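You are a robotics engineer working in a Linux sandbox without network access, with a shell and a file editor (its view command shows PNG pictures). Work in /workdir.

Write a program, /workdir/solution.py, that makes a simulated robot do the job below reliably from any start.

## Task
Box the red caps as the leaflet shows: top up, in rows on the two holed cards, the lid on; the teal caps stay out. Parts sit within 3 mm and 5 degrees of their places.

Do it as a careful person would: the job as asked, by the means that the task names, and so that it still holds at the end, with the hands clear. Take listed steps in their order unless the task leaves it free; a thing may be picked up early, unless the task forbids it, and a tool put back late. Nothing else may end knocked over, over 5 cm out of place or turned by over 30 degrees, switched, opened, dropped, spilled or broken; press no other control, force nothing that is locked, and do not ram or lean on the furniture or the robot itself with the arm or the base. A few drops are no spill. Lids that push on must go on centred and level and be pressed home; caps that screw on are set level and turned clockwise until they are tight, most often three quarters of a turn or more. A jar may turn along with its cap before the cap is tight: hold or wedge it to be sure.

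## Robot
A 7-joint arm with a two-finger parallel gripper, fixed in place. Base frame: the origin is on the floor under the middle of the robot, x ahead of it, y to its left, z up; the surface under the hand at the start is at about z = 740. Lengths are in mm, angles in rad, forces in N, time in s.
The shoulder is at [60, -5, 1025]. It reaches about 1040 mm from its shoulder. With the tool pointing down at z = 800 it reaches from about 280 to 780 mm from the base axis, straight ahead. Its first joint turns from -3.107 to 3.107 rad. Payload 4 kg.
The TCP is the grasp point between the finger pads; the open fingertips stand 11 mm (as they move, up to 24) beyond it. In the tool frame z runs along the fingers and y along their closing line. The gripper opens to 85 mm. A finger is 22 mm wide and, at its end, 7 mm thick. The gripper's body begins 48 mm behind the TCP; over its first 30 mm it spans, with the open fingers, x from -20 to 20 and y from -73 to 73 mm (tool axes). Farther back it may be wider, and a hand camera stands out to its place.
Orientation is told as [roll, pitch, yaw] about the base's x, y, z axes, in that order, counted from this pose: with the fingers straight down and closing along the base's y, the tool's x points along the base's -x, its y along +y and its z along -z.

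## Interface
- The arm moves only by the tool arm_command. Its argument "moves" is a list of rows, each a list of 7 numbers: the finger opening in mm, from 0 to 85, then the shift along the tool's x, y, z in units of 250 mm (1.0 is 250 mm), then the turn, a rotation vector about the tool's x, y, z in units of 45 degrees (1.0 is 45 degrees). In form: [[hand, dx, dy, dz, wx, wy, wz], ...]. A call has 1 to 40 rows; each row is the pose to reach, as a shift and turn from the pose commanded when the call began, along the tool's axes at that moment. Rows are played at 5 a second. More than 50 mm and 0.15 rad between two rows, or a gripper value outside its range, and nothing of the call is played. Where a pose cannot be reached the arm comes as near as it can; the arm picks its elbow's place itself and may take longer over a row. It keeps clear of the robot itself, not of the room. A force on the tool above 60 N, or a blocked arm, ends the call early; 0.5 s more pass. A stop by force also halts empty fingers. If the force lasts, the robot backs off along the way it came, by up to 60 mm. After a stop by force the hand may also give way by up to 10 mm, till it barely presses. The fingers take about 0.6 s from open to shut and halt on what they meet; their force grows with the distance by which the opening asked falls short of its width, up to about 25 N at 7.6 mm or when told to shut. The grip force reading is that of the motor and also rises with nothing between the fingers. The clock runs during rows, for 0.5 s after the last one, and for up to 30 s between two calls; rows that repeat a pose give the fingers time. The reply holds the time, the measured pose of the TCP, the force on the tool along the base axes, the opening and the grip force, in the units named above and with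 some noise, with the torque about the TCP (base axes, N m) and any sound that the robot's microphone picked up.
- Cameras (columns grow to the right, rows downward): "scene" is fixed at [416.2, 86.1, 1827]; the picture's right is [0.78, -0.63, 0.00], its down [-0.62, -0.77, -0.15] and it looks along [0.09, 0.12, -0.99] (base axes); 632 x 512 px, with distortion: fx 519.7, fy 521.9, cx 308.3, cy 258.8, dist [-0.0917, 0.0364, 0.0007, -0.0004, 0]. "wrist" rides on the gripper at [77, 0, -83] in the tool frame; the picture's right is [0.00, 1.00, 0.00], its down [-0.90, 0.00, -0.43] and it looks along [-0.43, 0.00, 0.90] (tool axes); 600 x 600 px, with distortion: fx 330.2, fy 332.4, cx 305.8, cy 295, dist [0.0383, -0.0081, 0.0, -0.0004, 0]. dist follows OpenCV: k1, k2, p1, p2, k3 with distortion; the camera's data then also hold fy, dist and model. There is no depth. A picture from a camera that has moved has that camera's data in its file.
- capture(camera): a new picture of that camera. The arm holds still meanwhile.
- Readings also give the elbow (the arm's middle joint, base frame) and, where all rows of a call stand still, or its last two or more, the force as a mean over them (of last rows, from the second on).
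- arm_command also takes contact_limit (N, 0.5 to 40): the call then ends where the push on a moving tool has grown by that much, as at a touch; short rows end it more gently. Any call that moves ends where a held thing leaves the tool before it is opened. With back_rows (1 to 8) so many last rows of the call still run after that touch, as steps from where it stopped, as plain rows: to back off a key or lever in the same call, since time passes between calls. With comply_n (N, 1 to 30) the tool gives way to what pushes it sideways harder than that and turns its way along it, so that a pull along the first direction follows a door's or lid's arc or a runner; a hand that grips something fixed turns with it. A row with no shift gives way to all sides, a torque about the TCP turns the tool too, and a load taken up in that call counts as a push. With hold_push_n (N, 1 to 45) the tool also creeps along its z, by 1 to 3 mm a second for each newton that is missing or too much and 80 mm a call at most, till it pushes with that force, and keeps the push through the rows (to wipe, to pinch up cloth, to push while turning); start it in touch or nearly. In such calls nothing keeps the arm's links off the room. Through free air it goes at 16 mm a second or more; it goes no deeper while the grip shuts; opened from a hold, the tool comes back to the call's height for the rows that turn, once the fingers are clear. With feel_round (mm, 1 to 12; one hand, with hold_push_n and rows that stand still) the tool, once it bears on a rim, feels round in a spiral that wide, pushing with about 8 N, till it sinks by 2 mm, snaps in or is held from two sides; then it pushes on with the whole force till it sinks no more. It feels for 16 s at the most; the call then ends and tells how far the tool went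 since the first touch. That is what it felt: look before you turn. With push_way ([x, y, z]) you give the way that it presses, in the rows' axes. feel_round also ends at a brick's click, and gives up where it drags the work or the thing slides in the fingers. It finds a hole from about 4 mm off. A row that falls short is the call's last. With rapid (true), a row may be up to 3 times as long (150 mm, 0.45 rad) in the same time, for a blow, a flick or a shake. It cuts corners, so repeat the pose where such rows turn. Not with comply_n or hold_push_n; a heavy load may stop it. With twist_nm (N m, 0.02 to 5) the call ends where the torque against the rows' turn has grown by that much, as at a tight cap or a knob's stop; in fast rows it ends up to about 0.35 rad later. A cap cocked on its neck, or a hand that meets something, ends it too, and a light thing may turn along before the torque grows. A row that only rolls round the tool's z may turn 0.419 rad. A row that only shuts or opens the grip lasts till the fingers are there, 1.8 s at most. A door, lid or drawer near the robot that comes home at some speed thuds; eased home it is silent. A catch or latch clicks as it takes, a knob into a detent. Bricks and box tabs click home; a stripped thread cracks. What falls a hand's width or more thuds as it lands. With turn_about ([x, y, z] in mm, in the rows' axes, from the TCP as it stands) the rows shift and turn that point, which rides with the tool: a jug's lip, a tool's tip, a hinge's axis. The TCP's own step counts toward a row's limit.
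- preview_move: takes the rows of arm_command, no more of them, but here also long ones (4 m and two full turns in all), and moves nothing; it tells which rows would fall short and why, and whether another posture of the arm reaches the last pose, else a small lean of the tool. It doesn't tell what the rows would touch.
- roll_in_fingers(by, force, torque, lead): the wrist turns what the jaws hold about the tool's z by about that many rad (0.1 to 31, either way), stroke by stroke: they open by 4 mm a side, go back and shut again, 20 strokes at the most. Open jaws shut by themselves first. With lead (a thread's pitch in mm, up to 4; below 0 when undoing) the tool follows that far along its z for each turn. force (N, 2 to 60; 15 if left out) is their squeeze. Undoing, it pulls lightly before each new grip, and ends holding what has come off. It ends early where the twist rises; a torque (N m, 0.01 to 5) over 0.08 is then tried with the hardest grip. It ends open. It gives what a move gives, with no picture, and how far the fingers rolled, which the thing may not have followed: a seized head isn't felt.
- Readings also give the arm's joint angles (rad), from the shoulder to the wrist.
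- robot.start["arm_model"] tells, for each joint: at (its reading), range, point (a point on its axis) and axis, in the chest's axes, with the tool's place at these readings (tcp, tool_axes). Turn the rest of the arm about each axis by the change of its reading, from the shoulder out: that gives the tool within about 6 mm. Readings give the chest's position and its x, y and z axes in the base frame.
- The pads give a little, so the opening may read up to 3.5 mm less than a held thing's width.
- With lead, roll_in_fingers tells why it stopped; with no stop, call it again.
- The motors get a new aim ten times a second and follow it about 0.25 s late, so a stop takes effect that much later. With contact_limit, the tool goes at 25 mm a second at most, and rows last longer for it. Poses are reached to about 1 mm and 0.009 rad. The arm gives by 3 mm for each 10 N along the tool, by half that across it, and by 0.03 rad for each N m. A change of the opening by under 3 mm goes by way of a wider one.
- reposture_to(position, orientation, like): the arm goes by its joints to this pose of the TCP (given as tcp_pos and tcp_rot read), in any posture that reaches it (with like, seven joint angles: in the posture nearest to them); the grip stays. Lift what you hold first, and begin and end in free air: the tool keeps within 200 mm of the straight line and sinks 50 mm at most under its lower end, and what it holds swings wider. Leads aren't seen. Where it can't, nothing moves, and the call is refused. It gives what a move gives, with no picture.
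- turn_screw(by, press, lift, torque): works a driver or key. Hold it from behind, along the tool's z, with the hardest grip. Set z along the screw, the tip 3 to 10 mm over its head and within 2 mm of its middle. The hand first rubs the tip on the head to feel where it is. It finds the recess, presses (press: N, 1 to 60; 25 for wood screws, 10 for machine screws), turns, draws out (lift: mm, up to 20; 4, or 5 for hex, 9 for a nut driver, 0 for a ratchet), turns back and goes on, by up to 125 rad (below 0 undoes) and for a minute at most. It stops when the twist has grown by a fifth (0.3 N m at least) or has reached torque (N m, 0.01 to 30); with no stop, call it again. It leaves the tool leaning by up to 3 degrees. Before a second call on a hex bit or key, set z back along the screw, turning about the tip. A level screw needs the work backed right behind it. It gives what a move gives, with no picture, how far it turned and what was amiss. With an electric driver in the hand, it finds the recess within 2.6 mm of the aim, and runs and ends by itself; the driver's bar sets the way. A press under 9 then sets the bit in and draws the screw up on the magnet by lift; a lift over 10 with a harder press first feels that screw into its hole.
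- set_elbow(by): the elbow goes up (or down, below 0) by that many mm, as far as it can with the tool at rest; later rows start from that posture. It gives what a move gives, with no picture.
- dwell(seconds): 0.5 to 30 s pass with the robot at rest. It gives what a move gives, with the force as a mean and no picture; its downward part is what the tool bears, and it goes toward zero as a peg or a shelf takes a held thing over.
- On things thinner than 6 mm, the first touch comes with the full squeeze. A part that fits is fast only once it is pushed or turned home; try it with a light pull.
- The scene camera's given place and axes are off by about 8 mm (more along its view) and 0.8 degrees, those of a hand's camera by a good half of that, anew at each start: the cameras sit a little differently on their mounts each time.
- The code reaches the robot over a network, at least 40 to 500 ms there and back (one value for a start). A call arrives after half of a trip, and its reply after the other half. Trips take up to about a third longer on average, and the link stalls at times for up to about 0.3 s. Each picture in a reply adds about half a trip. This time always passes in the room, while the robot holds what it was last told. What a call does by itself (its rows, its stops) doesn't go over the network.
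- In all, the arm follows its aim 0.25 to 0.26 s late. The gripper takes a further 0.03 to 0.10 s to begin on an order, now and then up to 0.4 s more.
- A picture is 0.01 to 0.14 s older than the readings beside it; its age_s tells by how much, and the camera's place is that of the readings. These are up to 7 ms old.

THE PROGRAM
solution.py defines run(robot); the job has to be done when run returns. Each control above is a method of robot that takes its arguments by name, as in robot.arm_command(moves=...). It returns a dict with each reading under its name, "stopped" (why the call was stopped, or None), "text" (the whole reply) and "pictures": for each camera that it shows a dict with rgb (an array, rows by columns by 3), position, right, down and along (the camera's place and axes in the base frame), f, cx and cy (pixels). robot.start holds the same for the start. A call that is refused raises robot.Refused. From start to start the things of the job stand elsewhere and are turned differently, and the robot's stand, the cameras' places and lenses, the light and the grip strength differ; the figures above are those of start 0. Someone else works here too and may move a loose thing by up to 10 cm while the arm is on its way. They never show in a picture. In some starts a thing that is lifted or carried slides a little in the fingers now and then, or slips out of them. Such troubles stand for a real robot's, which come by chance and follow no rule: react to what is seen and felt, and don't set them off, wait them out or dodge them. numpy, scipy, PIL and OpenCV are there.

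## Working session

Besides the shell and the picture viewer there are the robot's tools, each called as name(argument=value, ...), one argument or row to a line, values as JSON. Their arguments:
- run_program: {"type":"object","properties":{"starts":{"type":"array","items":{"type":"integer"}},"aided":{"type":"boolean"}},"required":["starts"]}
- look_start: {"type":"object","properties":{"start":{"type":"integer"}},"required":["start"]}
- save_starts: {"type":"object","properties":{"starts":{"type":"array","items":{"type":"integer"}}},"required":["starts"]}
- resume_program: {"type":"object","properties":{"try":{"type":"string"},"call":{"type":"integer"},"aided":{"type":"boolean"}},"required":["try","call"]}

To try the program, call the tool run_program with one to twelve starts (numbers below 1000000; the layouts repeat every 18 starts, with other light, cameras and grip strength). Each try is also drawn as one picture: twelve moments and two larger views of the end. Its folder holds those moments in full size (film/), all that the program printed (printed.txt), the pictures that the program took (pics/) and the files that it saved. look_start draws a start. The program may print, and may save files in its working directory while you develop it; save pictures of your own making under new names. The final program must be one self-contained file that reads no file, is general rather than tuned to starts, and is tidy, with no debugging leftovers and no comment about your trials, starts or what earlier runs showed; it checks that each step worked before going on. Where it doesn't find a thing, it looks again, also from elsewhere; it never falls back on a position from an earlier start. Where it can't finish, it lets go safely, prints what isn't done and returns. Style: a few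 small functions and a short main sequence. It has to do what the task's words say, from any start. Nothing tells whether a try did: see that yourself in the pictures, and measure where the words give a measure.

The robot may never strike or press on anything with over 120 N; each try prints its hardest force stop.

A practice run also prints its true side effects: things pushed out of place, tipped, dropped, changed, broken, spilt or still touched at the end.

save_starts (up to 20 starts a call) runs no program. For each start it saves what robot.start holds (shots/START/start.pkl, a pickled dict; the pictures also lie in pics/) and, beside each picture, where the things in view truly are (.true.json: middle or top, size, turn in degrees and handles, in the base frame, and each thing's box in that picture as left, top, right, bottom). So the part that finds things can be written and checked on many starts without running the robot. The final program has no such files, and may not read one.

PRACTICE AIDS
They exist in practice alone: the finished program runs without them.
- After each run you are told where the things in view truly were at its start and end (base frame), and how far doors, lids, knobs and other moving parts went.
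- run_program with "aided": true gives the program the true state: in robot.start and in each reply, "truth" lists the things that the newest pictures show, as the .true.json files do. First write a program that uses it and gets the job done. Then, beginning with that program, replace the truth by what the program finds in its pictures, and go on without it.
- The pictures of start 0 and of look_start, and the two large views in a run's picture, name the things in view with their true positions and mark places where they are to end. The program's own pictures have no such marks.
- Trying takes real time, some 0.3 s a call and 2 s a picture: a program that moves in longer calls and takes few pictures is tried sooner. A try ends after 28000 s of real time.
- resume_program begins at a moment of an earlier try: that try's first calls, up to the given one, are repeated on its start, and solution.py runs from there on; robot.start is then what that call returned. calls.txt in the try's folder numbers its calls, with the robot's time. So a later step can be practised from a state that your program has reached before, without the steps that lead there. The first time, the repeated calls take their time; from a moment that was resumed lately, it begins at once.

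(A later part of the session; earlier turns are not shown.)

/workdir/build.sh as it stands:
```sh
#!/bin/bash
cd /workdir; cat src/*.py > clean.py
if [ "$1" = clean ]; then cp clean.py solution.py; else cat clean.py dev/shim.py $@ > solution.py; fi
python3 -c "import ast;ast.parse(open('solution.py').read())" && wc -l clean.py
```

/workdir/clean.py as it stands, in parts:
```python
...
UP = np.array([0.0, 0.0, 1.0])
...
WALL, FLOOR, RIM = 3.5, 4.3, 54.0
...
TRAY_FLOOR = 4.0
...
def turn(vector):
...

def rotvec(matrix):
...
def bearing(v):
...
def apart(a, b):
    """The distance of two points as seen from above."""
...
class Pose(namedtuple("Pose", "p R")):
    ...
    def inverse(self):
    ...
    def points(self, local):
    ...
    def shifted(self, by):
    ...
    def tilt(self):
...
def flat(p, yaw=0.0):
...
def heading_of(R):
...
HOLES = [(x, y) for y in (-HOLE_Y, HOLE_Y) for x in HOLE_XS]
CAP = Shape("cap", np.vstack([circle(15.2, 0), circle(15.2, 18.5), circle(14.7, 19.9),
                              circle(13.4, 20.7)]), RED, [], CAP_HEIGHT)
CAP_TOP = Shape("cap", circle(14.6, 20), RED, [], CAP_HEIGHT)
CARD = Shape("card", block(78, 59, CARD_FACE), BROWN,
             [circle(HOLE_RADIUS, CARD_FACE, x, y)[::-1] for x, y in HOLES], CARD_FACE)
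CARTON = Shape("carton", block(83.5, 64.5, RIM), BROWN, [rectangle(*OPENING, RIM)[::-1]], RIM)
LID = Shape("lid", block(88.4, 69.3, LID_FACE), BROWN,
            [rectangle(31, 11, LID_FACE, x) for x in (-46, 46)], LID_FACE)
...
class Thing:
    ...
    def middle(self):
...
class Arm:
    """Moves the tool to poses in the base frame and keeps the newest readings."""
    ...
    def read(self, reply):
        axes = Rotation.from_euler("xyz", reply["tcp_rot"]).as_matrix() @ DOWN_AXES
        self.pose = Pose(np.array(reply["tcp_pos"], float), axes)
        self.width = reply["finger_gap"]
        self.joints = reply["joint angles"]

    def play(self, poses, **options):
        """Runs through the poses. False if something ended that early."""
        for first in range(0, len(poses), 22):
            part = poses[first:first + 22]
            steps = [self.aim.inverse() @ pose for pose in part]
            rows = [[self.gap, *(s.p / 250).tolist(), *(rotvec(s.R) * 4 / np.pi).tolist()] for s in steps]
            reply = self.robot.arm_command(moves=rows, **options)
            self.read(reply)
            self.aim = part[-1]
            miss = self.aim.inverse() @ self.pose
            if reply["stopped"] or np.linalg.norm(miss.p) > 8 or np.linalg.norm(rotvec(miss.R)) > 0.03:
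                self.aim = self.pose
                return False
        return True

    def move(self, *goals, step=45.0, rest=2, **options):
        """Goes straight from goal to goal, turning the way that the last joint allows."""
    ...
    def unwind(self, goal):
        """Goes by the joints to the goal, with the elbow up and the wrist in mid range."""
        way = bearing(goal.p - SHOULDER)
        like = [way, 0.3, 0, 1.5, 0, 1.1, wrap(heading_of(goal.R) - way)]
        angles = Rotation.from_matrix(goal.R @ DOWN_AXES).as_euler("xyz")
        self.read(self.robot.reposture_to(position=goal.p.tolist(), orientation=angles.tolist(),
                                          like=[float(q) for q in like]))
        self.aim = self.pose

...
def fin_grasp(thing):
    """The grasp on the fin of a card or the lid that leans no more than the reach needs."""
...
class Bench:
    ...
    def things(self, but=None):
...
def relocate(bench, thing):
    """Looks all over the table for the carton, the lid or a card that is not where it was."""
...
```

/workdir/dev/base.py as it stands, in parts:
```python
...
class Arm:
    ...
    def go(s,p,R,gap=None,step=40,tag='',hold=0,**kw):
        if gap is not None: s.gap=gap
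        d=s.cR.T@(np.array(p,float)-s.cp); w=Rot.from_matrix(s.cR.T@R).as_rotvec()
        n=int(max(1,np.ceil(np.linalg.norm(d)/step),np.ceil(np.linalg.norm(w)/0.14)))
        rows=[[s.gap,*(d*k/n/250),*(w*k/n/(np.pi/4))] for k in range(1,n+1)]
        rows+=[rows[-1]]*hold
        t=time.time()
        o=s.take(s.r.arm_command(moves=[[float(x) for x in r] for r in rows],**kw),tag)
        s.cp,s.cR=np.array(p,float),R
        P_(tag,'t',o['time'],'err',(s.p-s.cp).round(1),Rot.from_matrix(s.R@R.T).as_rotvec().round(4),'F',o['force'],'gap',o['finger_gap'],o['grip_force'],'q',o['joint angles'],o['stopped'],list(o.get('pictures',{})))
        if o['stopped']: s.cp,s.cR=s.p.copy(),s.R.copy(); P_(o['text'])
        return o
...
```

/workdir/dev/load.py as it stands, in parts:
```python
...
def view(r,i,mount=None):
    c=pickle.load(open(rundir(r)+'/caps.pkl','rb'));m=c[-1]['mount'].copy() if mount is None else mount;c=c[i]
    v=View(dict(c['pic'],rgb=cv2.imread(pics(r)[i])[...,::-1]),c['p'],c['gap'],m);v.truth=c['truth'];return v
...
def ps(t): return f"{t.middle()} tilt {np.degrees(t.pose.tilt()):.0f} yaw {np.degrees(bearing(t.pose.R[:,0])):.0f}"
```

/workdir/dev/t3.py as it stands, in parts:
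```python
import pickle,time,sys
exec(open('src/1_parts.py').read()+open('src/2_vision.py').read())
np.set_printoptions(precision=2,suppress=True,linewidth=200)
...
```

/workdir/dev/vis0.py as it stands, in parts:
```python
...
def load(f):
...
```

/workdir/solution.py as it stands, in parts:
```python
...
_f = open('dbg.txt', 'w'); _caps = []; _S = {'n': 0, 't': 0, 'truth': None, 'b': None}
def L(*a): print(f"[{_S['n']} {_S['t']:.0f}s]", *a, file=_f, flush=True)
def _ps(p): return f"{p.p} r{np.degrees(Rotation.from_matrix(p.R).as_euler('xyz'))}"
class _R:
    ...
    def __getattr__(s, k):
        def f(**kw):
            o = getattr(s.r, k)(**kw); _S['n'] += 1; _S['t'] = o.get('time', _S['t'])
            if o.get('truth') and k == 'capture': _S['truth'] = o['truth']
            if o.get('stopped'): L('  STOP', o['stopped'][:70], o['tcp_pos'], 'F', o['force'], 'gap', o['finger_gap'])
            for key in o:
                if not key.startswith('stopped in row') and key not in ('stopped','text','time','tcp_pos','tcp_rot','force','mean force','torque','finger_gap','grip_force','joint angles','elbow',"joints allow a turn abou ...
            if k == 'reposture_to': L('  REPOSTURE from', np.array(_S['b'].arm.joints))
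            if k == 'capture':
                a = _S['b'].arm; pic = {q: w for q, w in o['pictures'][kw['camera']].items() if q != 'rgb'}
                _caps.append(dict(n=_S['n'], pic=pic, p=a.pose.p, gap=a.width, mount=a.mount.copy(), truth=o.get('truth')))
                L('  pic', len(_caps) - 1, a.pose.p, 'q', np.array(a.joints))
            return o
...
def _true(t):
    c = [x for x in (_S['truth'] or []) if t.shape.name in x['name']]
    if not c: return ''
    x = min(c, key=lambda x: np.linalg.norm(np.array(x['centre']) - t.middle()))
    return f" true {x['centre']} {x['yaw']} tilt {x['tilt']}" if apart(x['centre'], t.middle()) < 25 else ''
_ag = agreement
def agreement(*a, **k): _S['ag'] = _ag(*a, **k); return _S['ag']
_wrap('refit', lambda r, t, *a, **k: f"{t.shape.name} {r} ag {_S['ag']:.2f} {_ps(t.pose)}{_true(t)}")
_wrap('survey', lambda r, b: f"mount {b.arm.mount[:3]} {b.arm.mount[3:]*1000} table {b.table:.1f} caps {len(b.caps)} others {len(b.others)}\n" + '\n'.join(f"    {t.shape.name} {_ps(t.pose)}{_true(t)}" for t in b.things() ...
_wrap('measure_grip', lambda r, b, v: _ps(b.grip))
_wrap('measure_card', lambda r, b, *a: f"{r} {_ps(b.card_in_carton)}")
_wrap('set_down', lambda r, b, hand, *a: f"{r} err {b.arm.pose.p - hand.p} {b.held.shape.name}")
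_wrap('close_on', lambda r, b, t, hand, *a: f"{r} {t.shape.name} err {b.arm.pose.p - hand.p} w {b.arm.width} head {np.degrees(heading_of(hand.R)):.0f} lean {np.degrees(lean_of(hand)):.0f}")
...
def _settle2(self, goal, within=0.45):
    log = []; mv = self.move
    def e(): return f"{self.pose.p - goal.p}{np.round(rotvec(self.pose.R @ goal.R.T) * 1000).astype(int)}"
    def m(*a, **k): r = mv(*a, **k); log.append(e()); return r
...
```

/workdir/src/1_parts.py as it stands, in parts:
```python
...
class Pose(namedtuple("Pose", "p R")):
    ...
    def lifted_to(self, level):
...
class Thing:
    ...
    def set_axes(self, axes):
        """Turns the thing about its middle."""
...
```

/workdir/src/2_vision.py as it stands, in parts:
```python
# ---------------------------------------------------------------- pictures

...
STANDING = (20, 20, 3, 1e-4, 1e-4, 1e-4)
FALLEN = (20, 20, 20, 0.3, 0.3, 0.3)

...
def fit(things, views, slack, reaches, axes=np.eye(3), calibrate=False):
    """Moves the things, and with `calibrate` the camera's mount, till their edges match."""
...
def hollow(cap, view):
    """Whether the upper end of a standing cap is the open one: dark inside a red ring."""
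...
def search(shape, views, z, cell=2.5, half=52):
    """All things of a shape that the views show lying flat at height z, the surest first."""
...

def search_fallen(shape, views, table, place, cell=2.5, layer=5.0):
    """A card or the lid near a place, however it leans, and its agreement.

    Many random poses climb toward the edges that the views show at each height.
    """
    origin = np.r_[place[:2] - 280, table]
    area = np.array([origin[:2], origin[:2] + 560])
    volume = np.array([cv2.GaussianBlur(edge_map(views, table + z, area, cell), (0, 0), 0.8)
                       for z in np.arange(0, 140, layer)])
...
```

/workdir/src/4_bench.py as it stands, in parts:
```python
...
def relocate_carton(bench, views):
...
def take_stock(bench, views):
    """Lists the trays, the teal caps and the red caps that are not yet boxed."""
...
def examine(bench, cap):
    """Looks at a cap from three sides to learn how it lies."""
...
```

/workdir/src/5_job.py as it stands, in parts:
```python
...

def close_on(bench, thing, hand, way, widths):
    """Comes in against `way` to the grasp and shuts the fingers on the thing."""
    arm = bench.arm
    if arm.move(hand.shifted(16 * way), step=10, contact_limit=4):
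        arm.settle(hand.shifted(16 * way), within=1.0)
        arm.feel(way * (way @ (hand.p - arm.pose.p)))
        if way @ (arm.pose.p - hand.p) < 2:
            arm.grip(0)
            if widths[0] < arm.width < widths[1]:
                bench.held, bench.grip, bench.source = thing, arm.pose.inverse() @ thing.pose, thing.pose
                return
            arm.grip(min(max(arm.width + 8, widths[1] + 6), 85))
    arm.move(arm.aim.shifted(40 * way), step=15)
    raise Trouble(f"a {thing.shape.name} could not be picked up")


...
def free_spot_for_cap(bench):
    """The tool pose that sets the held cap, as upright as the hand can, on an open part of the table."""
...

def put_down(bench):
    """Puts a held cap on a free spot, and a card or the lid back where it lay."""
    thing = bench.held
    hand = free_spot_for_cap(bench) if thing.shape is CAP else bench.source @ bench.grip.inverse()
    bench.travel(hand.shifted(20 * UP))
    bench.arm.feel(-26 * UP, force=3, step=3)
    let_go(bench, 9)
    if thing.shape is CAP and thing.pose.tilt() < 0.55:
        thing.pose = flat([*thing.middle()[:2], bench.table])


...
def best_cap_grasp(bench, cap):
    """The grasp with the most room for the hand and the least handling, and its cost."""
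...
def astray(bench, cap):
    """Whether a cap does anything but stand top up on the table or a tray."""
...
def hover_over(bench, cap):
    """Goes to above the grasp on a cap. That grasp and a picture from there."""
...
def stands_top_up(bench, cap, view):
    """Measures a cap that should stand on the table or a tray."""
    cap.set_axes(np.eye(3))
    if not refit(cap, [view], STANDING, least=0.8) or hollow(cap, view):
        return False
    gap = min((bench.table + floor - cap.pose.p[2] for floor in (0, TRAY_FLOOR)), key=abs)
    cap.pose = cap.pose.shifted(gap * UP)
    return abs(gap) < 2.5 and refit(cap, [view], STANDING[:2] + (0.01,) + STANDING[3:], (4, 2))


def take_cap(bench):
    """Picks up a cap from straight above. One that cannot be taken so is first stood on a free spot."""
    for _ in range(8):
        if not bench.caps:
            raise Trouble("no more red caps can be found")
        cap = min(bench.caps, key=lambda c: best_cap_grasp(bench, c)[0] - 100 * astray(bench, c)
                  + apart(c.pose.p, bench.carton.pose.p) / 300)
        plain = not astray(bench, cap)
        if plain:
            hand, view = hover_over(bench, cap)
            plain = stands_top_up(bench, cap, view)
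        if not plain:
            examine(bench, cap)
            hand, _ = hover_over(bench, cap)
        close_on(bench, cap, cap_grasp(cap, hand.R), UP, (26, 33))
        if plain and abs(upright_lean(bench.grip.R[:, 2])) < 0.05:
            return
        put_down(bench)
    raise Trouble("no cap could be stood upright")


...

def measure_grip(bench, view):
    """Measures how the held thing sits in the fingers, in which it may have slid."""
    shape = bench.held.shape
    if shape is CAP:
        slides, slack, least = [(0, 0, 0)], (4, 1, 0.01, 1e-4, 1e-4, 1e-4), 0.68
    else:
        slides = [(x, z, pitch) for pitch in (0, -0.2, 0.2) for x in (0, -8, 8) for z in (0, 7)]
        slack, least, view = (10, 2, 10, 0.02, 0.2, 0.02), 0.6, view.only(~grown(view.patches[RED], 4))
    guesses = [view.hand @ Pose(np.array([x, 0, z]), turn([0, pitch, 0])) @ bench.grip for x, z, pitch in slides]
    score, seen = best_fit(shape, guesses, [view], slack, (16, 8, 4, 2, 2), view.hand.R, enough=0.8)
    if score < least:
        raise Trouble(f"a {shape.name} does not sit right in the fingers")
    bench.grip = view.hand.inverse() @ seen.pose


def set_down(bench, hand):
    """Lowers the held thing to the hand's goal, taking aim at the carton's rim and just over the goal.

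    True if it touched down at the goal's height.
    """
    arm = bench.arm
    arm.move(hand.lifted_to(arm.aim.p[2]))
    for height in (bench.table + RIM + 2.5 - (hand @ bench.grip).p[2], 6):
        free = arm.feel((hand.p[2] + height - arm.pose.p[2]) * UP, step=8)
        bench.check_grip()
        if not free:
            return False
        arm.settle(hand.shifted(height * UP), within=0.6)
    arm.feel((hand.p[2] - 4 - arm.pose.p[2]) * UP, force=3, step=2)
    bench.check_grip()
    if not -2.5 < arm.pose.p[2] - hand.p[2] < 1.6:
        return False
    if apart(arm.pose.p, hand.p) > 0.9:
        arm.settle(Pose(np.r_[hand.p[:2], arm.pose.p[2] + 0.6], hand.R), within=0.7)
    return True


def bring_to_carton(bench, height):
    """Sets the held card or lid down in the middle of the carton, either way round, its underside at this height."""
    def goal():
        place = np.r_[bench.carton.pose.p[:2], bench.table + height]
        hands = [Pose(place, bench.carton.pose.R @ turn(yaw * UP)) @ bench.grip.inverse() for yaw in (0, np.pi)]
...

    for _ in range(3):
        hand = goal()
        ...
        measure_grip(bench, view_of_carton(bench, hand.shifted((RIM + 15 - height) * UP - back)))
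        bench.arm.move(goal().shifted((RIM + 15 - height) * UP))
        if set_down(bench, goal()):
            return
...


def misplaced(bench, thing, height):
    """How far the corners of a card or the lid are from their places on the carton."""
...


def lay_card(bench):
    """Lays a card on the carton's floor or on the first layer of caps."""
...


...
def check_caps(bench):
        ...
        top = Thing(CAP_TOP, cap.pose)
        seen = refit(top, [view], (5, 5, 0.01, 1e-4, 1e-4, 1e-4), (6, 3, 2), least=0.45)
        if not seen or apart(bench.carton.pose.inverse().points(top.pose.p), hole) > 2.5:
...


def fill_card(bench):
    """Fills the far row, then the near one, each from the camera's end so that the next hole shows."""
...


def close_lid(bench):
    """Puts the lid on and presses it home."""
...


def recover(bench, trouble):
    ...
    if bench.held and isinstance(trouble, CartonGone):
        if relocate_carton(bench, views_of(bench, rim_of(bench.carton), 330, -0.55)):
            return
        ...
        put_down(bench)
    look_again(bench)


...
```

```bash
cd /workdir && python3 - <<'E'
s=open('src/5_job.py').read()
s=s.replace('''    cap.set_axes(np.eye(3))
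    if not refit(cap, [view], STANDING, least=0.8) or hollow(cap, view):
        return False
    gap = min((bench.table + floor - cap.pose.p[2] for floor in (0, TRAY_FLOOR)), key=abs)
    cap.pose = cap.pose.shifted(gap * UP)
    return abs(gap) < 2.5 and refit(cap, [view], STANDING[:2] + (0.01,) + STANDING[3:], (4, 2))
''','''    seen = Thing(CAP, flat(cap.pose.p))
    if not refit(seen, [view], STANDING, least=0.8) or hollow(seen, view):
        return False
    gap = min((bench.table + floor - seen.pose.p[2] for floor in (0, TRAY_FLOOR)), key=abs)
    if abs(gap) > 2.5:
        return False
    cap.pose = seen.pose.shifted(gap * UP)
    fit([cap], [view], LEVEL, (4, 2))
    return True
''').replace('''        plain = not astray(bench, cap)
        if plain:
            hand, view = hover_over(bench, cap)
            plain = stands_top_up(bench, cap, view)
        if not plain:
            examine(bench, cap)
            hand, _ = hover_over(bench, cap)
''','''        for in_doubt in (astray(bench, cap), True):
            if in_doubt:
                examine(bench, cap)
            hand, view = hover_over(bench, cap)
            plain = not astray(bench, cap) and stands_top_up(bench, cap, view)
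            if plain or in_doubt:
                break
''').replace('''    arm = bench.arm
    arm.move(hand.lifted_to(arm.aim.p[2]))
    for height in (bench.table + RIM + 2.5 - (hand @ bench.grip).p[2], 6):
''','''    arm, rim = bench.arm, bench.table + RIM - (hand @ bench.grip).p[2]
    arm.move(hand.shifted((rim + 15) * UP))
    for height in (rim + 2.5, 6):
''').replace('''        bench.arm.move(goal().shifted((RIM + 15 - height) * UP))
''','').replace("[view], (5, 5, 0.01, 1e-4, 1e-4, 1e-4), (6, 3, 2)","[view], LEVEL, (6, 3, 2)")
open('src/5_job.py','w').write(s)
s=open('src/2_vision.py').read()
s=s.replace("FALLEN = (20","LEVEL = (20, 20, 0.01, 1e-4, 1e-4, 1e-4)\nFALLEN = (20")
open('src/2_vision.py','w').write(s)
E
cat > dev/shim.py <<'E'


# ================= development logging =================
import pickle as _pk, time as _tm, traceback as _tb
np.set_printoptions(precision=1, suppress=True, linewidth=200)
_f = open('dbg.txt', 'w'); _caps = []; _S = {'n': 0, 't': 0, 'truth': None, 'b': None, 'ag': 0, 'hook': None}
def L(*a): print(f"[{_S['n']} {_S['t']:.0f}s]", *a, file=_f, flush=True)
def _ps(p): return f"{p.p} r{np.degrees(Rotation.from_matrix(p.R).as_euler('xyz'))}"
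def _pt(t): return f"{t.shape.name} mid {t.middle()} tilt {np.degrees(t.pose.tilt()):.0f} axis {np.degrees(bearing(t.pose.R[:, 2])):.0f} yaw {np.degrees(bearing(t.pose.R[:, 0])):.0f}{_true(t)}"
class _R:
    def __init__(s, r): s.r = r; s.start = r.start; s.Refused = r.Refused
    def __getattr__(s, k):
        def f(**kw):
            if _S['hook'] and k == 'arm_command': kw = _S['hook'](kw)
            o = getattr(s.r, k)(**kw); _S['n'] += 1; _S['t'] = o.get('time', _S['t'])
            if o.get('truth') and k == 'capture': _S['truth'] = o['truth']
            if o.get('stopped'): L('  STOP', o['stopped'][:70], o['tcp_pos'], 'F', o['force'], 'gap', o['finger_gap'])
            for key in o:
                if not key.startswith('stopped in row') and key not in ('stopped','text','time','tcp_pos','tcp_rot','force','mean force','torque','finger_gap','grip_force','joint angles','elbow',"joints allow a turn about the tool's z of",'chest position','chest axes','truth','pictures','taken','mean torque'): L('  KEY', key, str(o[key])[:200])
            if k == 'reposture_to': L('  REPOSTURE from', np.array(_S['b'].arm.joints))
            if k == 'capture':
                a = _S['b'].arm; pic = {q: w for q, w in o['pictures'][kw['camera']].items() if q != 'rgb'}
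                _caps.append(dict(n=_S['n'], pic=pic, p=a.pose.p, gap=a.width, mount=a.mount.copy(), truth=o.get('truth')))
                L('  pic', len(_caps) - 1, a.pose.p, 'q', np.array(a.joints))
            return o
        return f
def _wrap(name, show):
    g = globals(); f = g[name]
    def w(*a, **k):
        try: r = f(*a, **k)
        except Exception as e: L(name, 'raised', repr(e)); raise
        s = show(r, *a, **k)
        if s: L(name, s)
        return r
    g[name] = w
def _true(t):
    c = [x for x in (_S['truth'] or []) if t.shape.name in x['name']]
    if not c: return ''
    x = min(c, key=lambda x: np.linalg.norm(np.array(x['centre']) - t.middle()))
    return f" true {x['centre']} {x['yaw']} tilt {x['tilt']}" if apart(x['centre'], t.middle()) < 25 else ''
_bf = best_fit
def best_fit(*a, **k): r = _bf(*a, **k); _S['ag'] = r[0]; return r
_tops = []
_rf = refit
def refit(t, *a, **k):
    r = _rf(t, *a, **k)
    if t.shape is CAP_TOP:
        b = _S['b']; p = b.carton.pose.inverse().points(t.pose.p); h = min(HOLES, key=lambda h: apart(h, p))
        _tops.append(f"({p[0]-h[0]:.1f},{p[1]-h[1]:.1f};{_S['ag']:.2f})")
    else: L('refit', f"{t.shape.name} {r} ag {_S['ag']:.2f} {_ps(t.pose)}{_true(t)}")
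    return r
_cc = check_caps
def check_caps(b):
    _tops.clear()
    try: _cc(b)
    finally: L('TOPS', b.layers, *_tops, 'card', b.card.p)
_wrap('survey', lambda r, b: f"mount {b.arm.mount[:3]} {b.arm.mount[3:]*1000} table {b.table:.1f} caps {len(b.caps)} others {len(b.others)}\n" + '\n'.join("    " + _pt(t) for t in b.things() if t.shape is not CAP or astray(b, t)))
_wrap('look_again', lambda r, b: f"caps {len(b.caps)} + {len(b.filled)} others {len(b.others)}\n" + '\n'.join("    " + _pt(t) for t in [b.carton, b.lid, *b.cards, *[c for c in b.caps if astray(b, c)]]) + f"\n    true tilted {[(x['name'], x['centre'], x['tilt']) for x in _S['truth'] or [] if x['tilt'] > 2]}")
_wrap('examine', lambda r, b, c: _pt(c))
_wrap('search_fallen', lambda r, *a: f"{r[0]:.2f} {_pt(r[1]) if r[1] else ''}")
_wrap('relocate_carton', lambda r, b, v: f"{r} {_pt(b.carton)}")
_wrap('measure_grip', lambda r, b, v: f"{b.held.shape.name} ag {_S['ag']:.2f} {_ps(b.grip)}")
_wrap('set_down', lambda r, b, hand, *a: f"{r} err {b.arm.pose.p - hand.p} {b.held.shape.name}")
_wrap('close_on', lambda r, b, t, hand, *a: f"{t.shape.name} at {t.pose.p} err {b.arm.pose.p - hand.p} w {b.arm.width} head {np.degrees(heading_of(hand.R)):.0f} lean {np.degrees(np.arcsin(hand.R[2, 0])):.0f}")
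_wrap('misplaced', lambda r, b, t, h: f"{r:.1f} {t.shape.name} {_ps(b.carton.pose.inverse() @ t.pose)}")
_wrap('put_down', lambda r, b: f"at {b.arm.pose.p} lean {np.degrees(np.arcsin(b.arm.pose.R[2, 0])):.0f}")
for _n in ('lay_card', 'fill_card', 'close_lid', 'recover'): _wrap(_n, lambda *a: 'done')
_settle = Arm.settle
def _settle2(self, goal, within):
    log = []; mv = self.move
    def e(): return f"{self.pose.p - goal.p}{np.round(rotvec(self.pose.R @ goal.R.T) * 1000).astype(int)}"
    def m(*a, **k): r = mv(*a, **k); log.append(e()); return r
    log.append(e()); self.move = m
    try: return _settle(self, goal, within)
    finally: del self.move; L('  settle', within, len(log) - 1, log[0], '>', log[-1])
Arm.settle = _settle2
_B = Bench
class Bench(_B):
    def __init__(s, r): _S['b'] = s; super().__init__(r)
_run = run
def run(robot):
    t = _tm.time()
    try: _run(_R(robot))
    except Exception: L(_tb.format_exc()); raise
    finally: _pk.dump(_caps, open('caps.pkl', 'wb')); L('real', round(_tm.time() - t))
E
./build.sh && python3 -m pyflakes clean.py 2>&1 | head; cat > /tmp/dry.py <<'E'
exec(open('/workdir/dev/load.py').read())
class R: start=pickle.load(open('/workdir/shots/5/start.pkl','rb'))
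b=Bench(R);vs=[view((7,5),i) for i in range(8)];b.table=740.3
t=time.time()
b.carton=search(CARTON,vs[:5],740)[0];b.cards=search(CARD,vs[:5],740)[:2];b.lid=search(LID,vs[:5],740)[0];b.middle=106
take_stock(b,vs);print(time.time()-t,len(b.caps),len(b.others))
t=time.time()
for c in b.caps: 
    k,h=best_cap_grasp(b,c);print(ps(c),astray(b,c),round(k,1),np.degrees([heading_of(h.R),np.arcsin(h.R[2,0])]))
print(time.time()-t)
for x in b.cards+[b.lid]: h=fin_grasp(x);print(h.p,np.degrees([heading_of(h.R),np.arcsin(h.R[2,0])]))
c=b.caps[0];c.set_axes(turn([0,np.pi/2,0]));k,h=best_cap_grasp(b,c);print(k,h.p,np.degrees([heading_of(h.R),np.arcsin(h.R[2,0])]))
b.held=c;b.grip=h.inverse()@c.pose;t=time.time();h=free_spot_for_cap(b);print(time.time()-t,h.p,np.degrees([heading_of(h.R),np.arcsin(h.R[2,0])]),np.degrees((h@b.grip).tilt()))
b.held=None
t=time.time()
for x in b.cards+[b.lid]: relocate(b,x,vs);print(ps(x))
print(relocate_carton(b,vs),time.time()-t)
E
python3 /tmp/dry.py
```

```text
1218 clean.py
python3.13: No module named pyflakes
34.34365653991699 16 4
[509.96 400.79 755.45] tilt 0 yaw 0 False 0.0 [89.29  0.  ]
[582.28 463.42 751.38] tilt 0 yaw 0 False 0.0 [89.29  0.  ]
[780.01 -53.03 751.5 ] tilt 0 yaw -0 False 5.2 [59.29 10.  ]
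[732.    13.41 751.23] tilt 0 yaw -0 False 0.0 [89.29  0.  ]
[581.05 373.89 755.1 ] tilt 0 yaw -0 False 0.0 [89.29  0.  ]
[628.08 309.88 755.14] tilt 0 yaw -0 False 0.0 [89.29  0.  ]
[664.74 514.9  751.08] tilt 0 yaw -0 False 6.0 [59.29 18.  ]
[635.79 -38.28 755.36] tilt 0 yaw -0 False 0.0 [89.29  0.  ]
[411.8  457.16 751.3 ] tilt 0 yaw 0 False 0.0 [89.29  0.  ]
[ 589.26 -230.67  751.64] tilt 0 yaw 0 False 0.0 [89.29  0.  ]
[376.68 365.71 751.43] tilt 0 yaw 0 False 0.0 [89.29  0.  ]
[518.8  -29.26 755.  ] tilt 0 yaw -0 False 0.0 [89.29  0.  ]
[400.53 115.12 751.19] tilt 0 yaw 0 False 0.0 [89.29  0.  ]
[ 427.64 -130.12  750.89] tilt 0 yaw 0 False 0.0 [89.29  0.  ]
[401.04 200.34 751.01] tilt 0 yaw 0 False 0.0 [89.29  0.  ]
[364.97 283.   750.83] tilt 0 yaw -0 False 0.0 [89.29  0.  ]
0.9623751640319824
[748.96 339.07 775.48] [ 4.58 14.  ]
[ 777.54 -197.76  775.47] [269.7  30. ]
[720.21 144.88 786.33] [ 4.05 -0.  ]
48.63976728627184 [519.91 400.79 774.04] [ -0. -12.]
0.6377403736114502 [404.24  32.28 769.31] [-87.34  62.  ] 16.000000000000018
[752.35 339.34 743.5 ] tilt 0 yaw 95
[ 777.39 -204.71  743.31] tilt 0 yaw -0
[720.19 144.69 749.72] tilt 0 yaw 94
True 0.9681856632232666
```

run_program(
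  starts=[6,10,11,12,13,14,16,17],
  aided=true,
)

```text
start 6: the program ran to its end; ended at 958 s after 537 calls; force stops 0; side effects: none; picture: runs/009_start6/film.png
truly, at the start (base frame, mm): cap carton middle [574.0, 119.0, 767.0], turned -95.0 degrees; holed card middle [748.0, 338.0, 752.0], turned -88.0 degrees; drained cap middle [372.0, 378.0, 750.0], turned -41.0 degrees; drained cap middle [588.0, 403.0, 754.0], turned -24.0 degrees; drained cap middle [523.0, 276.0, 754.0], turned -166.0 degrees; drained cap middle [766.0, 466.0, 750.0], turned -52.0 degrees; drained cap middle [577.0, 347.0, 754.0], turned 70.0 degrees; drained cap middle [365.0, 293.0, 750.0], turned -59.0 degrees; drained cap middle [701.0, 465.0, 750.0], turned 170.0 degrees; drained cap middle [422.0, 469.0, 750.0], turned 1.0 degrees; holed card middle [757.0, -85.0, 752.0], turned -88.0 degrees; drained cap middle [430.0, 269.0, 750.0], turned 26.0 degrees; drained cap middle [695.0, -219.0, 750.0], turned -92.0 degrees; drained cap middle [462.0, -223.0, 750.0], turned 46.0 degrees; drained cap middle [431.0, -136.0, 750.0], turned 41.0 degrees; drained cap middle [433.0, 195.0, 750.0], turned -44.0 degrees
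truly, at the end (base frame, mm): carton lid middle [572.0, 120.0, 798.0], turned -95.0 degrees; drained cap middle [522.0, -85.0, 754.0], turned -50.0 degrees; draining tray middle [575.0, -85.0, 746.0], turned -90.0 degrees; drained cap middle [574.0, 292.0, 754.0], turned 110.0 degrees; draining tray middle [575.0, 345.0, 746.0], turned -90.0 degrees; cap packing leaflet middle [934.0, 130.0, 873.0], turned -90.0 degrees
Trouble: a cap does not sit right in the fingers.
Done: both cards and all 16 red caps are in the carton, and the lid is on.

start 10: the program ran to its end; ended at 1035 s after 518 calls; force stops 0; side effects: none; picture: runs/009_start10/film.png
truly, at the start (base frame, mm): cap carton middle [552.0, 252.0, 767.0], turned 6.0 degrees; holed card middle [753.0, 454.0, 752.0], turned -100.0 degrees; drained cap middle [628.0, 583.0, 750.0], turned -145.0 degrees; drained cap middle [355.0, 425.0, 750.0], turned -156.0 degrees; drained cap middle [391.0, 488.0, 750.0], turned -177.0 degrees; drained cap middle [574.0, 448.0, 754.0], turned -14.0 degrees; drained cap middle [761.0, 583.0, 750.0], turned 93.0 degrees; drained cap middle [441.0, 573.0, 750.0], turned -107.0 degrees; drained cap middle [644.0, 418.0, 754.0], turned -30.0 degrees; drained cap middle [335.0, 360.0, 750.0], turned -100.0 degrees; holed card middle [742.0, -9.0, 752.0], turned -88.0 degrees; drained cap middle [606.0, -128.0, 750.0], turned 36.0 degrees; drained cap middle [639.0, 126.0, 750.0], turned 31.0 degrees; drained cap middle [389.0, 312.0, 750.0], turned -145.0 degrees; drained cap middle [514.0, 71.0, 754.0], turned -101.0 degrees; drained cap middle [392.0, 220.0, 750.0], turned -135.0 degrees
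truly, at the end (base frame, mm): carton lid middle [552.0, 254.0, 798.0], turned 5.0 degrees; drained cap middle [574.0, 392.0, 754.0], turned 110.0 degrees; draining tray middle [575.0, 445.0, 746.0], turned -90.0 degrees; drained cap middle [522.0, 15.0, 754.0], turned -50.0 degrees; draining tray middle [575.0, 15.0, 746.0], turned -90.0 degrees; cap packing leaflet middle [941.0, 227.0, 873.0], turned -89.0 degrees
Done: both cards and all 16 red caps are in the carton, and the lid is on.

start 11: the program ran to its end; ended at 1538 s after 807 calls; force stops 0; side effects: none; picture: runs/009_start11/film.png
truly, at the start (base frame, mm): cap carton middle [571.0, 177.0, 767.0], turned -81.0 degrees; holed card middle [754.0, 392.0, 752.0], turned -90.0 degrees; drained cap middle [524.0, 446.0, 754.0], turned -90.0 degrees; drained cap middle [715.0, 557.0, 750.0], turned -104.0 degrees; drained cap middle [429.0, 140.0, 750.0], turned 71.0 degrees; drained cap middle [406.0, 544.0, 750.0], turned -27.0 degrees; drained cap middle [441.0, 421.0, 750.0], turned -144.0 degrees; drained cap middle [638.0, 442.0, 754.0], turned -16.0 degrees; drained cap middle [647.0, 534.0, 750.0], turned 169.0 degrees; drained cap middle [584.0, 424.0, 754.0], turned -169.0 degrees; holed card middle [757.0, -35.0, 752.0], turned -88.0 degrees; drained cap middle [454.0, 222.0, 750.0], turned 137.0 degrees; drained cap middle [406.0, 58.0, 750.0], turned 33.0 degrees; drained cap middle [576.0, 16.0, 754.0], turned 30.0 degrees; drained cap middle [386.0, -14.0, 750.0], turned 77.0 degrees; drained cap middle [544.0, -185.0, 750.0], turned -123.0 degrees
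truly, at the end (base frame, mm): cap carton middle [571.0, 177.0, 767.0], turned -81.0 degrees; holed card middle [571.0, 177.0, 779.0], turned -81.0 degrees; drained cap middle [549.0, 153.0, 780.0], turned -12.0 degrees; drained cap middle [606.0, 126.0, 780.0], turned -28.0 degrees; drained cap middle [588.0, 237.0, 780.0], turned -144.0 degrees; drained cap middle [536.0, 228.0, 780.0], turned 101.0 degrees; drained cap middle [542.0, 193.0, 780.0], turned -116.0 degrees; drained cap middle [594.0, 202.0, 780.0], turned -122.0 degrees; drained cap middle [680.0, -211.0, 750.0], turned 38.0 degrees; drained cap middle [600.0, 161.0, 780.0], turned -7.0 degrees; carton lid middle [738.0, 180.0, 760.0], turned -90.0 degrees; drained cap middle [574.0, 342.0, 754.0], turned 110.0 degrees; draining tray middle [575.0, 395.0, 746.0], turned -90.0 degrees; cap packing leaflet middle [934.0, 180.0, 873.0], turned -90.0 degrees
Trouble: a cap does not sit right in the fingers.
Trouble: a cap does not sit right in the fingers.
Trouble: it found no way there; nothing moved.
Trouble: a cap does not sit right in the fingers.
Trouble: it found no way there; nothing moved.
Trouble: no more red caps can be found.
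Trouble: it found no way there; nothing moved.
Trouble: no more red caps can be found.
Trouble: it found no way there; nothing moved.
Trouble: no more red caps can be found.
Trouble: it found no way there; nothing moved.
Trouble: no more red caps can be found.
Trouble: it found no way there; nothing moved.
Trouble: no more red caps can be found.
Trouble: it found no way there; nothing moved.
Trouble: no more red caps can be found.
Trouble: it found no way there; nothing moved.
Not done: it found no way there; nothing moved. 2 of 2 cards and 15 of 16 caps are in; the lid is not on.

start 12: the program ran to its end; ended at 813 s after 476 calls; force stops 0; side effects: none; picture: runs/009_start12/film.png
truly, at the start (base frame, mm): cap carton middle [577.0, 183.0, 767.0], turned -88.0 degrees; holed card middle [742.0, 408.0, 752.0], turned -91.0 degrees; drained cap middle [522.0, 401.0, 754.0], turned 139.0 degrees; drained cap middle [391.0, 249.0, 750.0], turned -175.0 degrees; drained cap middle [676.0, 522.0, 750.0], turned -85.0 degrees; drained cap middle [592.0, 543.0, 750.0], turned 155.0 degrees; drained cap middle [471.0, 547.0, 750.0], turned -122.0 degrees; drained cap middle [443.0, 187.0, 750.0], turned 139.0 degrees; drained cap middle [320.0, 343.0, 750.0], turned 5.0 degrees; drained cap middle [581.0, 434.0, 754.0], turned 27.0 degrees; holed card middle [754.0, -24.0, 752.0], turned -89.0 degrees; drained cap middle [307.0, 4.0, 750.0], turned 66.0 degrees; drained cap middle [587.0, -42.0, 754.0], turned -1.0 degrees; drained cap middle [576.0, 16.0, 754.0], turned 30.0 degrees; drained cap middle [375.0, -64.0, 750.0], turned 160.0 degrees; drained cap middle [774.0, -149.0, 750.0], turned -139.0 degrees
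truly, at the end (base frame, mm): cap carton middle [575.0, 183.0, 767.0], turned -88.0 degrees; carton lid middle [576.0, 184.0, 798.0], turned -88.0 degrees; drained cap middle [574.0, 342.0, 754.0], turned 110.0 degrees; drained cap middle [522.0, -35.0, 754.0], turned -50.0 degrees; draining tray middle [575.0, -35.0, 746.0], turned -90.0 degrees; draining tray middle [575.0, 395.0, 746.0], turned -90.0 degrees; cap packing leaflet middle [934.0, 165.0, 873.0], turned -91.0 degrees
Trouble: the lid is not where it was.
Done: both cards and all 16 red caps are in the carton, and the lid is on.

start 13: the program ran to its end; ended at 909 s after 464 calls; force stops 0; side effects: none; picture: runs/009_start13/film.png
truly, at the start (base frame, mm): cap carton middle [580.0, 261.0, 767.0], turned -92.0 degrees; holed card middle [751.0, 496.0, 752.0], turned -90.0 degrees; drained cap middle [634.0, 435.0, 754.0], turned 168.0 degrees; drained cap middle [339.0, 545.0, 750.0], turned 131.0 degrees; drained cap middle [376.0, 264.0, 750.0], turned 89.0 degrees; drained cap middle [410.0, 595.0, 750.0], turned 58.0 degrees; drained cap middle [449.0, 387.0, 750.0], turned -55.0 degrees; drained cap middle [489.0, 661.0, 750.0], turned -104.0 degrees; drained cap middle [373.0, 371.0, 750.0], turned -132.0 degrees; drained cap middle [464.0, 329.0, 750.0], turned 108.0 degrees; holed card middle [757.0, 65.0, 752.0], turned -88.0 degrees; drained cap middle [512.0, 129.0, 754.0], turned -168.0 degrees; drained cap middle [428.0, 4.0, 750.0], turned -123.0 degrees; drained cap middle [616.0, -117.0, 750.0], turned -88.0 degrees; drained cap middle [631.0, 34.0, 754.0], turned 123.0 degrees; drained cap middle [450.0, -55.0, 750.0], turned -4.0 degrees
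truly, at the end (base frame, mm): cap carton middle [582.0, 261.0, 767.0], turned -92.0 degrees; carton lid middle [582.0, 260.0, 798.0], turned -92.0 degrees; drained cap middle [522.0, 65.0, 754.0], turned -50.0 degrees; draining tray middle [575.0, 65.0, 746.0], turned -90.0 degrees; drained cap middle [574.0, 442.0, 754.0], turned 110.0 degrees; draining tray middle [575.0, 495.0, 746.0], turned -90.0 degrees; cap packing leaflet middle [943.0, 285.0, 873.0], turned -89.0 degrees
Done: both cards and all 16 red caps are in the carton, and the lid is on.

start 14: the program ran to its end; ended at 934 s after 480 calls; force stops 0; side effects: none; picture: runs/009_start14/film.png
truly, at the start (base frame, mm): cap carton middle [560.0, 205.0, 767.0], turned -90.0 degrees; holed card middle [757.0, 395.0, 752.0], turned -92.0 degrees; drained cap middle [333.0, 323.0, 750.0], turned -23.0 degrees; drained cap middle [580.0, 414.0, 754.0], turned 28.0 degrees; drained cap middle [392.0, 122.0, 750.0], turned 93.0 degrees; drained cap middle [661.0, 570.0, 750.0], turned -162.0 degrees; drained cap middle [397.0, 494.0, 750.0], turned -142.0 degrees; drained cap middle [521.0, 530.0, 750.0], turned 58.0 degrees; drained cap middle [640.0, 445.0, 754.0], turned -155.0 degrees; drained cap middle [627.0, 343.0, 754.0], turned -130.0 degrees; holed card middle [751.0, -28.0, 752.0], turned -92.0 degrees; drained cap middle [598.0, -50.0, 754.0], turned 67.0 degrees; drained cap middle [402.0, -43.0, 750.0], turned 90.0 degrees; drained cap middle [445.0, -123.0, 750.0], turned -139.0 degrees; drained cap middle [603.0, -200.0, 750.0], turned -20.0 degrees; drained cap middle [444.0, 185.0, 750.0], turned -64.0 degrees
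truly, at the end (base frame, mm): cap carton middle [559.0, 206.0, 767.0], turned -90.0 degrees; carton lid middle [559.0, 206.0, 798.0], turned -90.0 degrees; drained cap middle [574.0, 342.0, 754.0], turned 110.0 degrees; drained cap middle [522.0, -35.0, 754.0], turned -50.0 degrees; draining tray middle [575.0, -35.0, 746.0], turned -90.0 degrees; draining tray middle [575.0, 395.0, 746.0], turned -90.0 degrees; cap packing leaflet middle [930.0, 131.0, 873.0], turned -90.0 degrees
Done: both cards and all 16 red caps are in the carton, and the lid is on.

start 16: the program ran to its end; ended at 1050 s after 522 calls; force stops 0; side effects: none; picture: runs/009_start16/film.png
truly, at the start (base frame, mm): cap carton middle [572.0, 230.0, 767.0], turned -95.0 degrees; holed card middle [757.0, 445.0, 752.0], turned -92.0 degrees; drained cap middle [735.0, 606.0, 750.0], turned -37.0 degrees; drained cap middle [369.0, 310.0, 750.0], turned 23.0 degrees; drained cap middle [511.0, 410.0, 754.0], turned -92.0 degrees; drained cap middle [446.0, 571.0, 750.0], turned 35.0 degrees; drained cap middle [380.0, 394.0, 750.0], turned 41.0 degrees; drained cap middle [551.0, 612.0, 750.0], turned 126.0 degrees; drained cap middle [507.0, 488.0, 754.0], turned 145.0 degrees; drained cap middle [639.0, 417.0, 754.0], turned -68.0 degrees; holed card middle [747.0, 9.0, 752.0], turned -91.0 degrees; drained cap middle [459.0, 310.0, 750.0], turned 144.0 degrees; drained cap middle [421.0, 48.0, 750.0], turned 72.0 degrees; drained cap middle [366.0, -76.0, 750.0], turned 172.0 degrees; drained cap middle [616.0, -41.0, 754.0], turned -19.0 degrees; drained cap middle [701.0, -117.0, 750.0], turned 5.0 degrees
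truly, at the end (base frame, mm): cap carton middle [575.0, 230.0, 767.0], turned -95.0 degrees; carton lid middle [575.0, 231.0, 798.0], turned -94.0 degrees; drained cap middle [574.0, 392.0, 754.0], turned 110.0 degrees; drained cap middle [522.0, 15.0, 754.0], turned -50.0 degrees; draining tray middle [575.0, 15.0, 746.0], turned -90.0 degrees; draining tray middle [575.0, 445.0, 746.0], turned -90.0 degrees; cap packing leaflet middle [934.0, 230.0, 873.0], turned -90.0 degrees
Trouble: a card could not be picked up.
Done: both cards and all 16 red caps are in the carton, and the lid is on.

start 17: the program ran to its end; ended at 903 s after 499 calls; force stops 0; side effects: none; picture: runs/009_start17/film.png
truly, at the start (base frame, mm): cap carton middle [573.0, 260.0, 767.0], turned -86.0 degrees; holed card middle [757.0, 491.0, 752.0], turned -97.0 degrees; drained cap middle [515.0, 493.0, 754.0], turned 176.0 degrees; drained cap middle [392.0, 411.0, 750.0], turned 151.0 degrees; drained cap middle [369.0, 468.0, 750.0], turned 124.0 degrees; drained cap middle [459.0, 324.0, 750.0], turned -16.0 degrees; drained cap middle [572.0, 653.0, 750.0], turned -33.0 degrees; drained cap middle [465.0, 379.0, 750.0], turned -39.0 degrees; drained cap middle [510.0, 549.0, 754.0], turned -117.0 degrees; drained cap middle [424.0, 633.0, 750.0], turned -154.0 degrees; holed card middle [757.0, 93.0, 752.0], turned -92.0 degrees; drained cap middle [401.0, 134.0, 750.0], turned -156.0 degrees; drained cap middle [390.0, 312.0, 750.0], turned 124.0 degrees; drained cap middle [434.0, 250.0, 750.0], turned -74.0 degrees; drained cap middle [797.0, -49.0, 750.0], turned 139.0 degrees; drained cap middle [391.0, 78.0, 750.0], turned 16.0 degrees
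truly, at the end (base frame, mm): carton lid middle [573.0, 260.0, 798.0], turned -86.0 degrees; draining tray middle [575.0, 65.0, 746.0], turned -90.0 degrees; drained cap middle [574.0, 442.0, 754.0], turned 110.0 degrees; draining tray middle [575.0, 495.0, 746.0], turned -90.0 degrees; cap packing leaflet middle [943.0, 296.0, 873.0], turned -90.0 degrees
Done: both cards and all 16 red caps are in the carton, and the lid is on.
```

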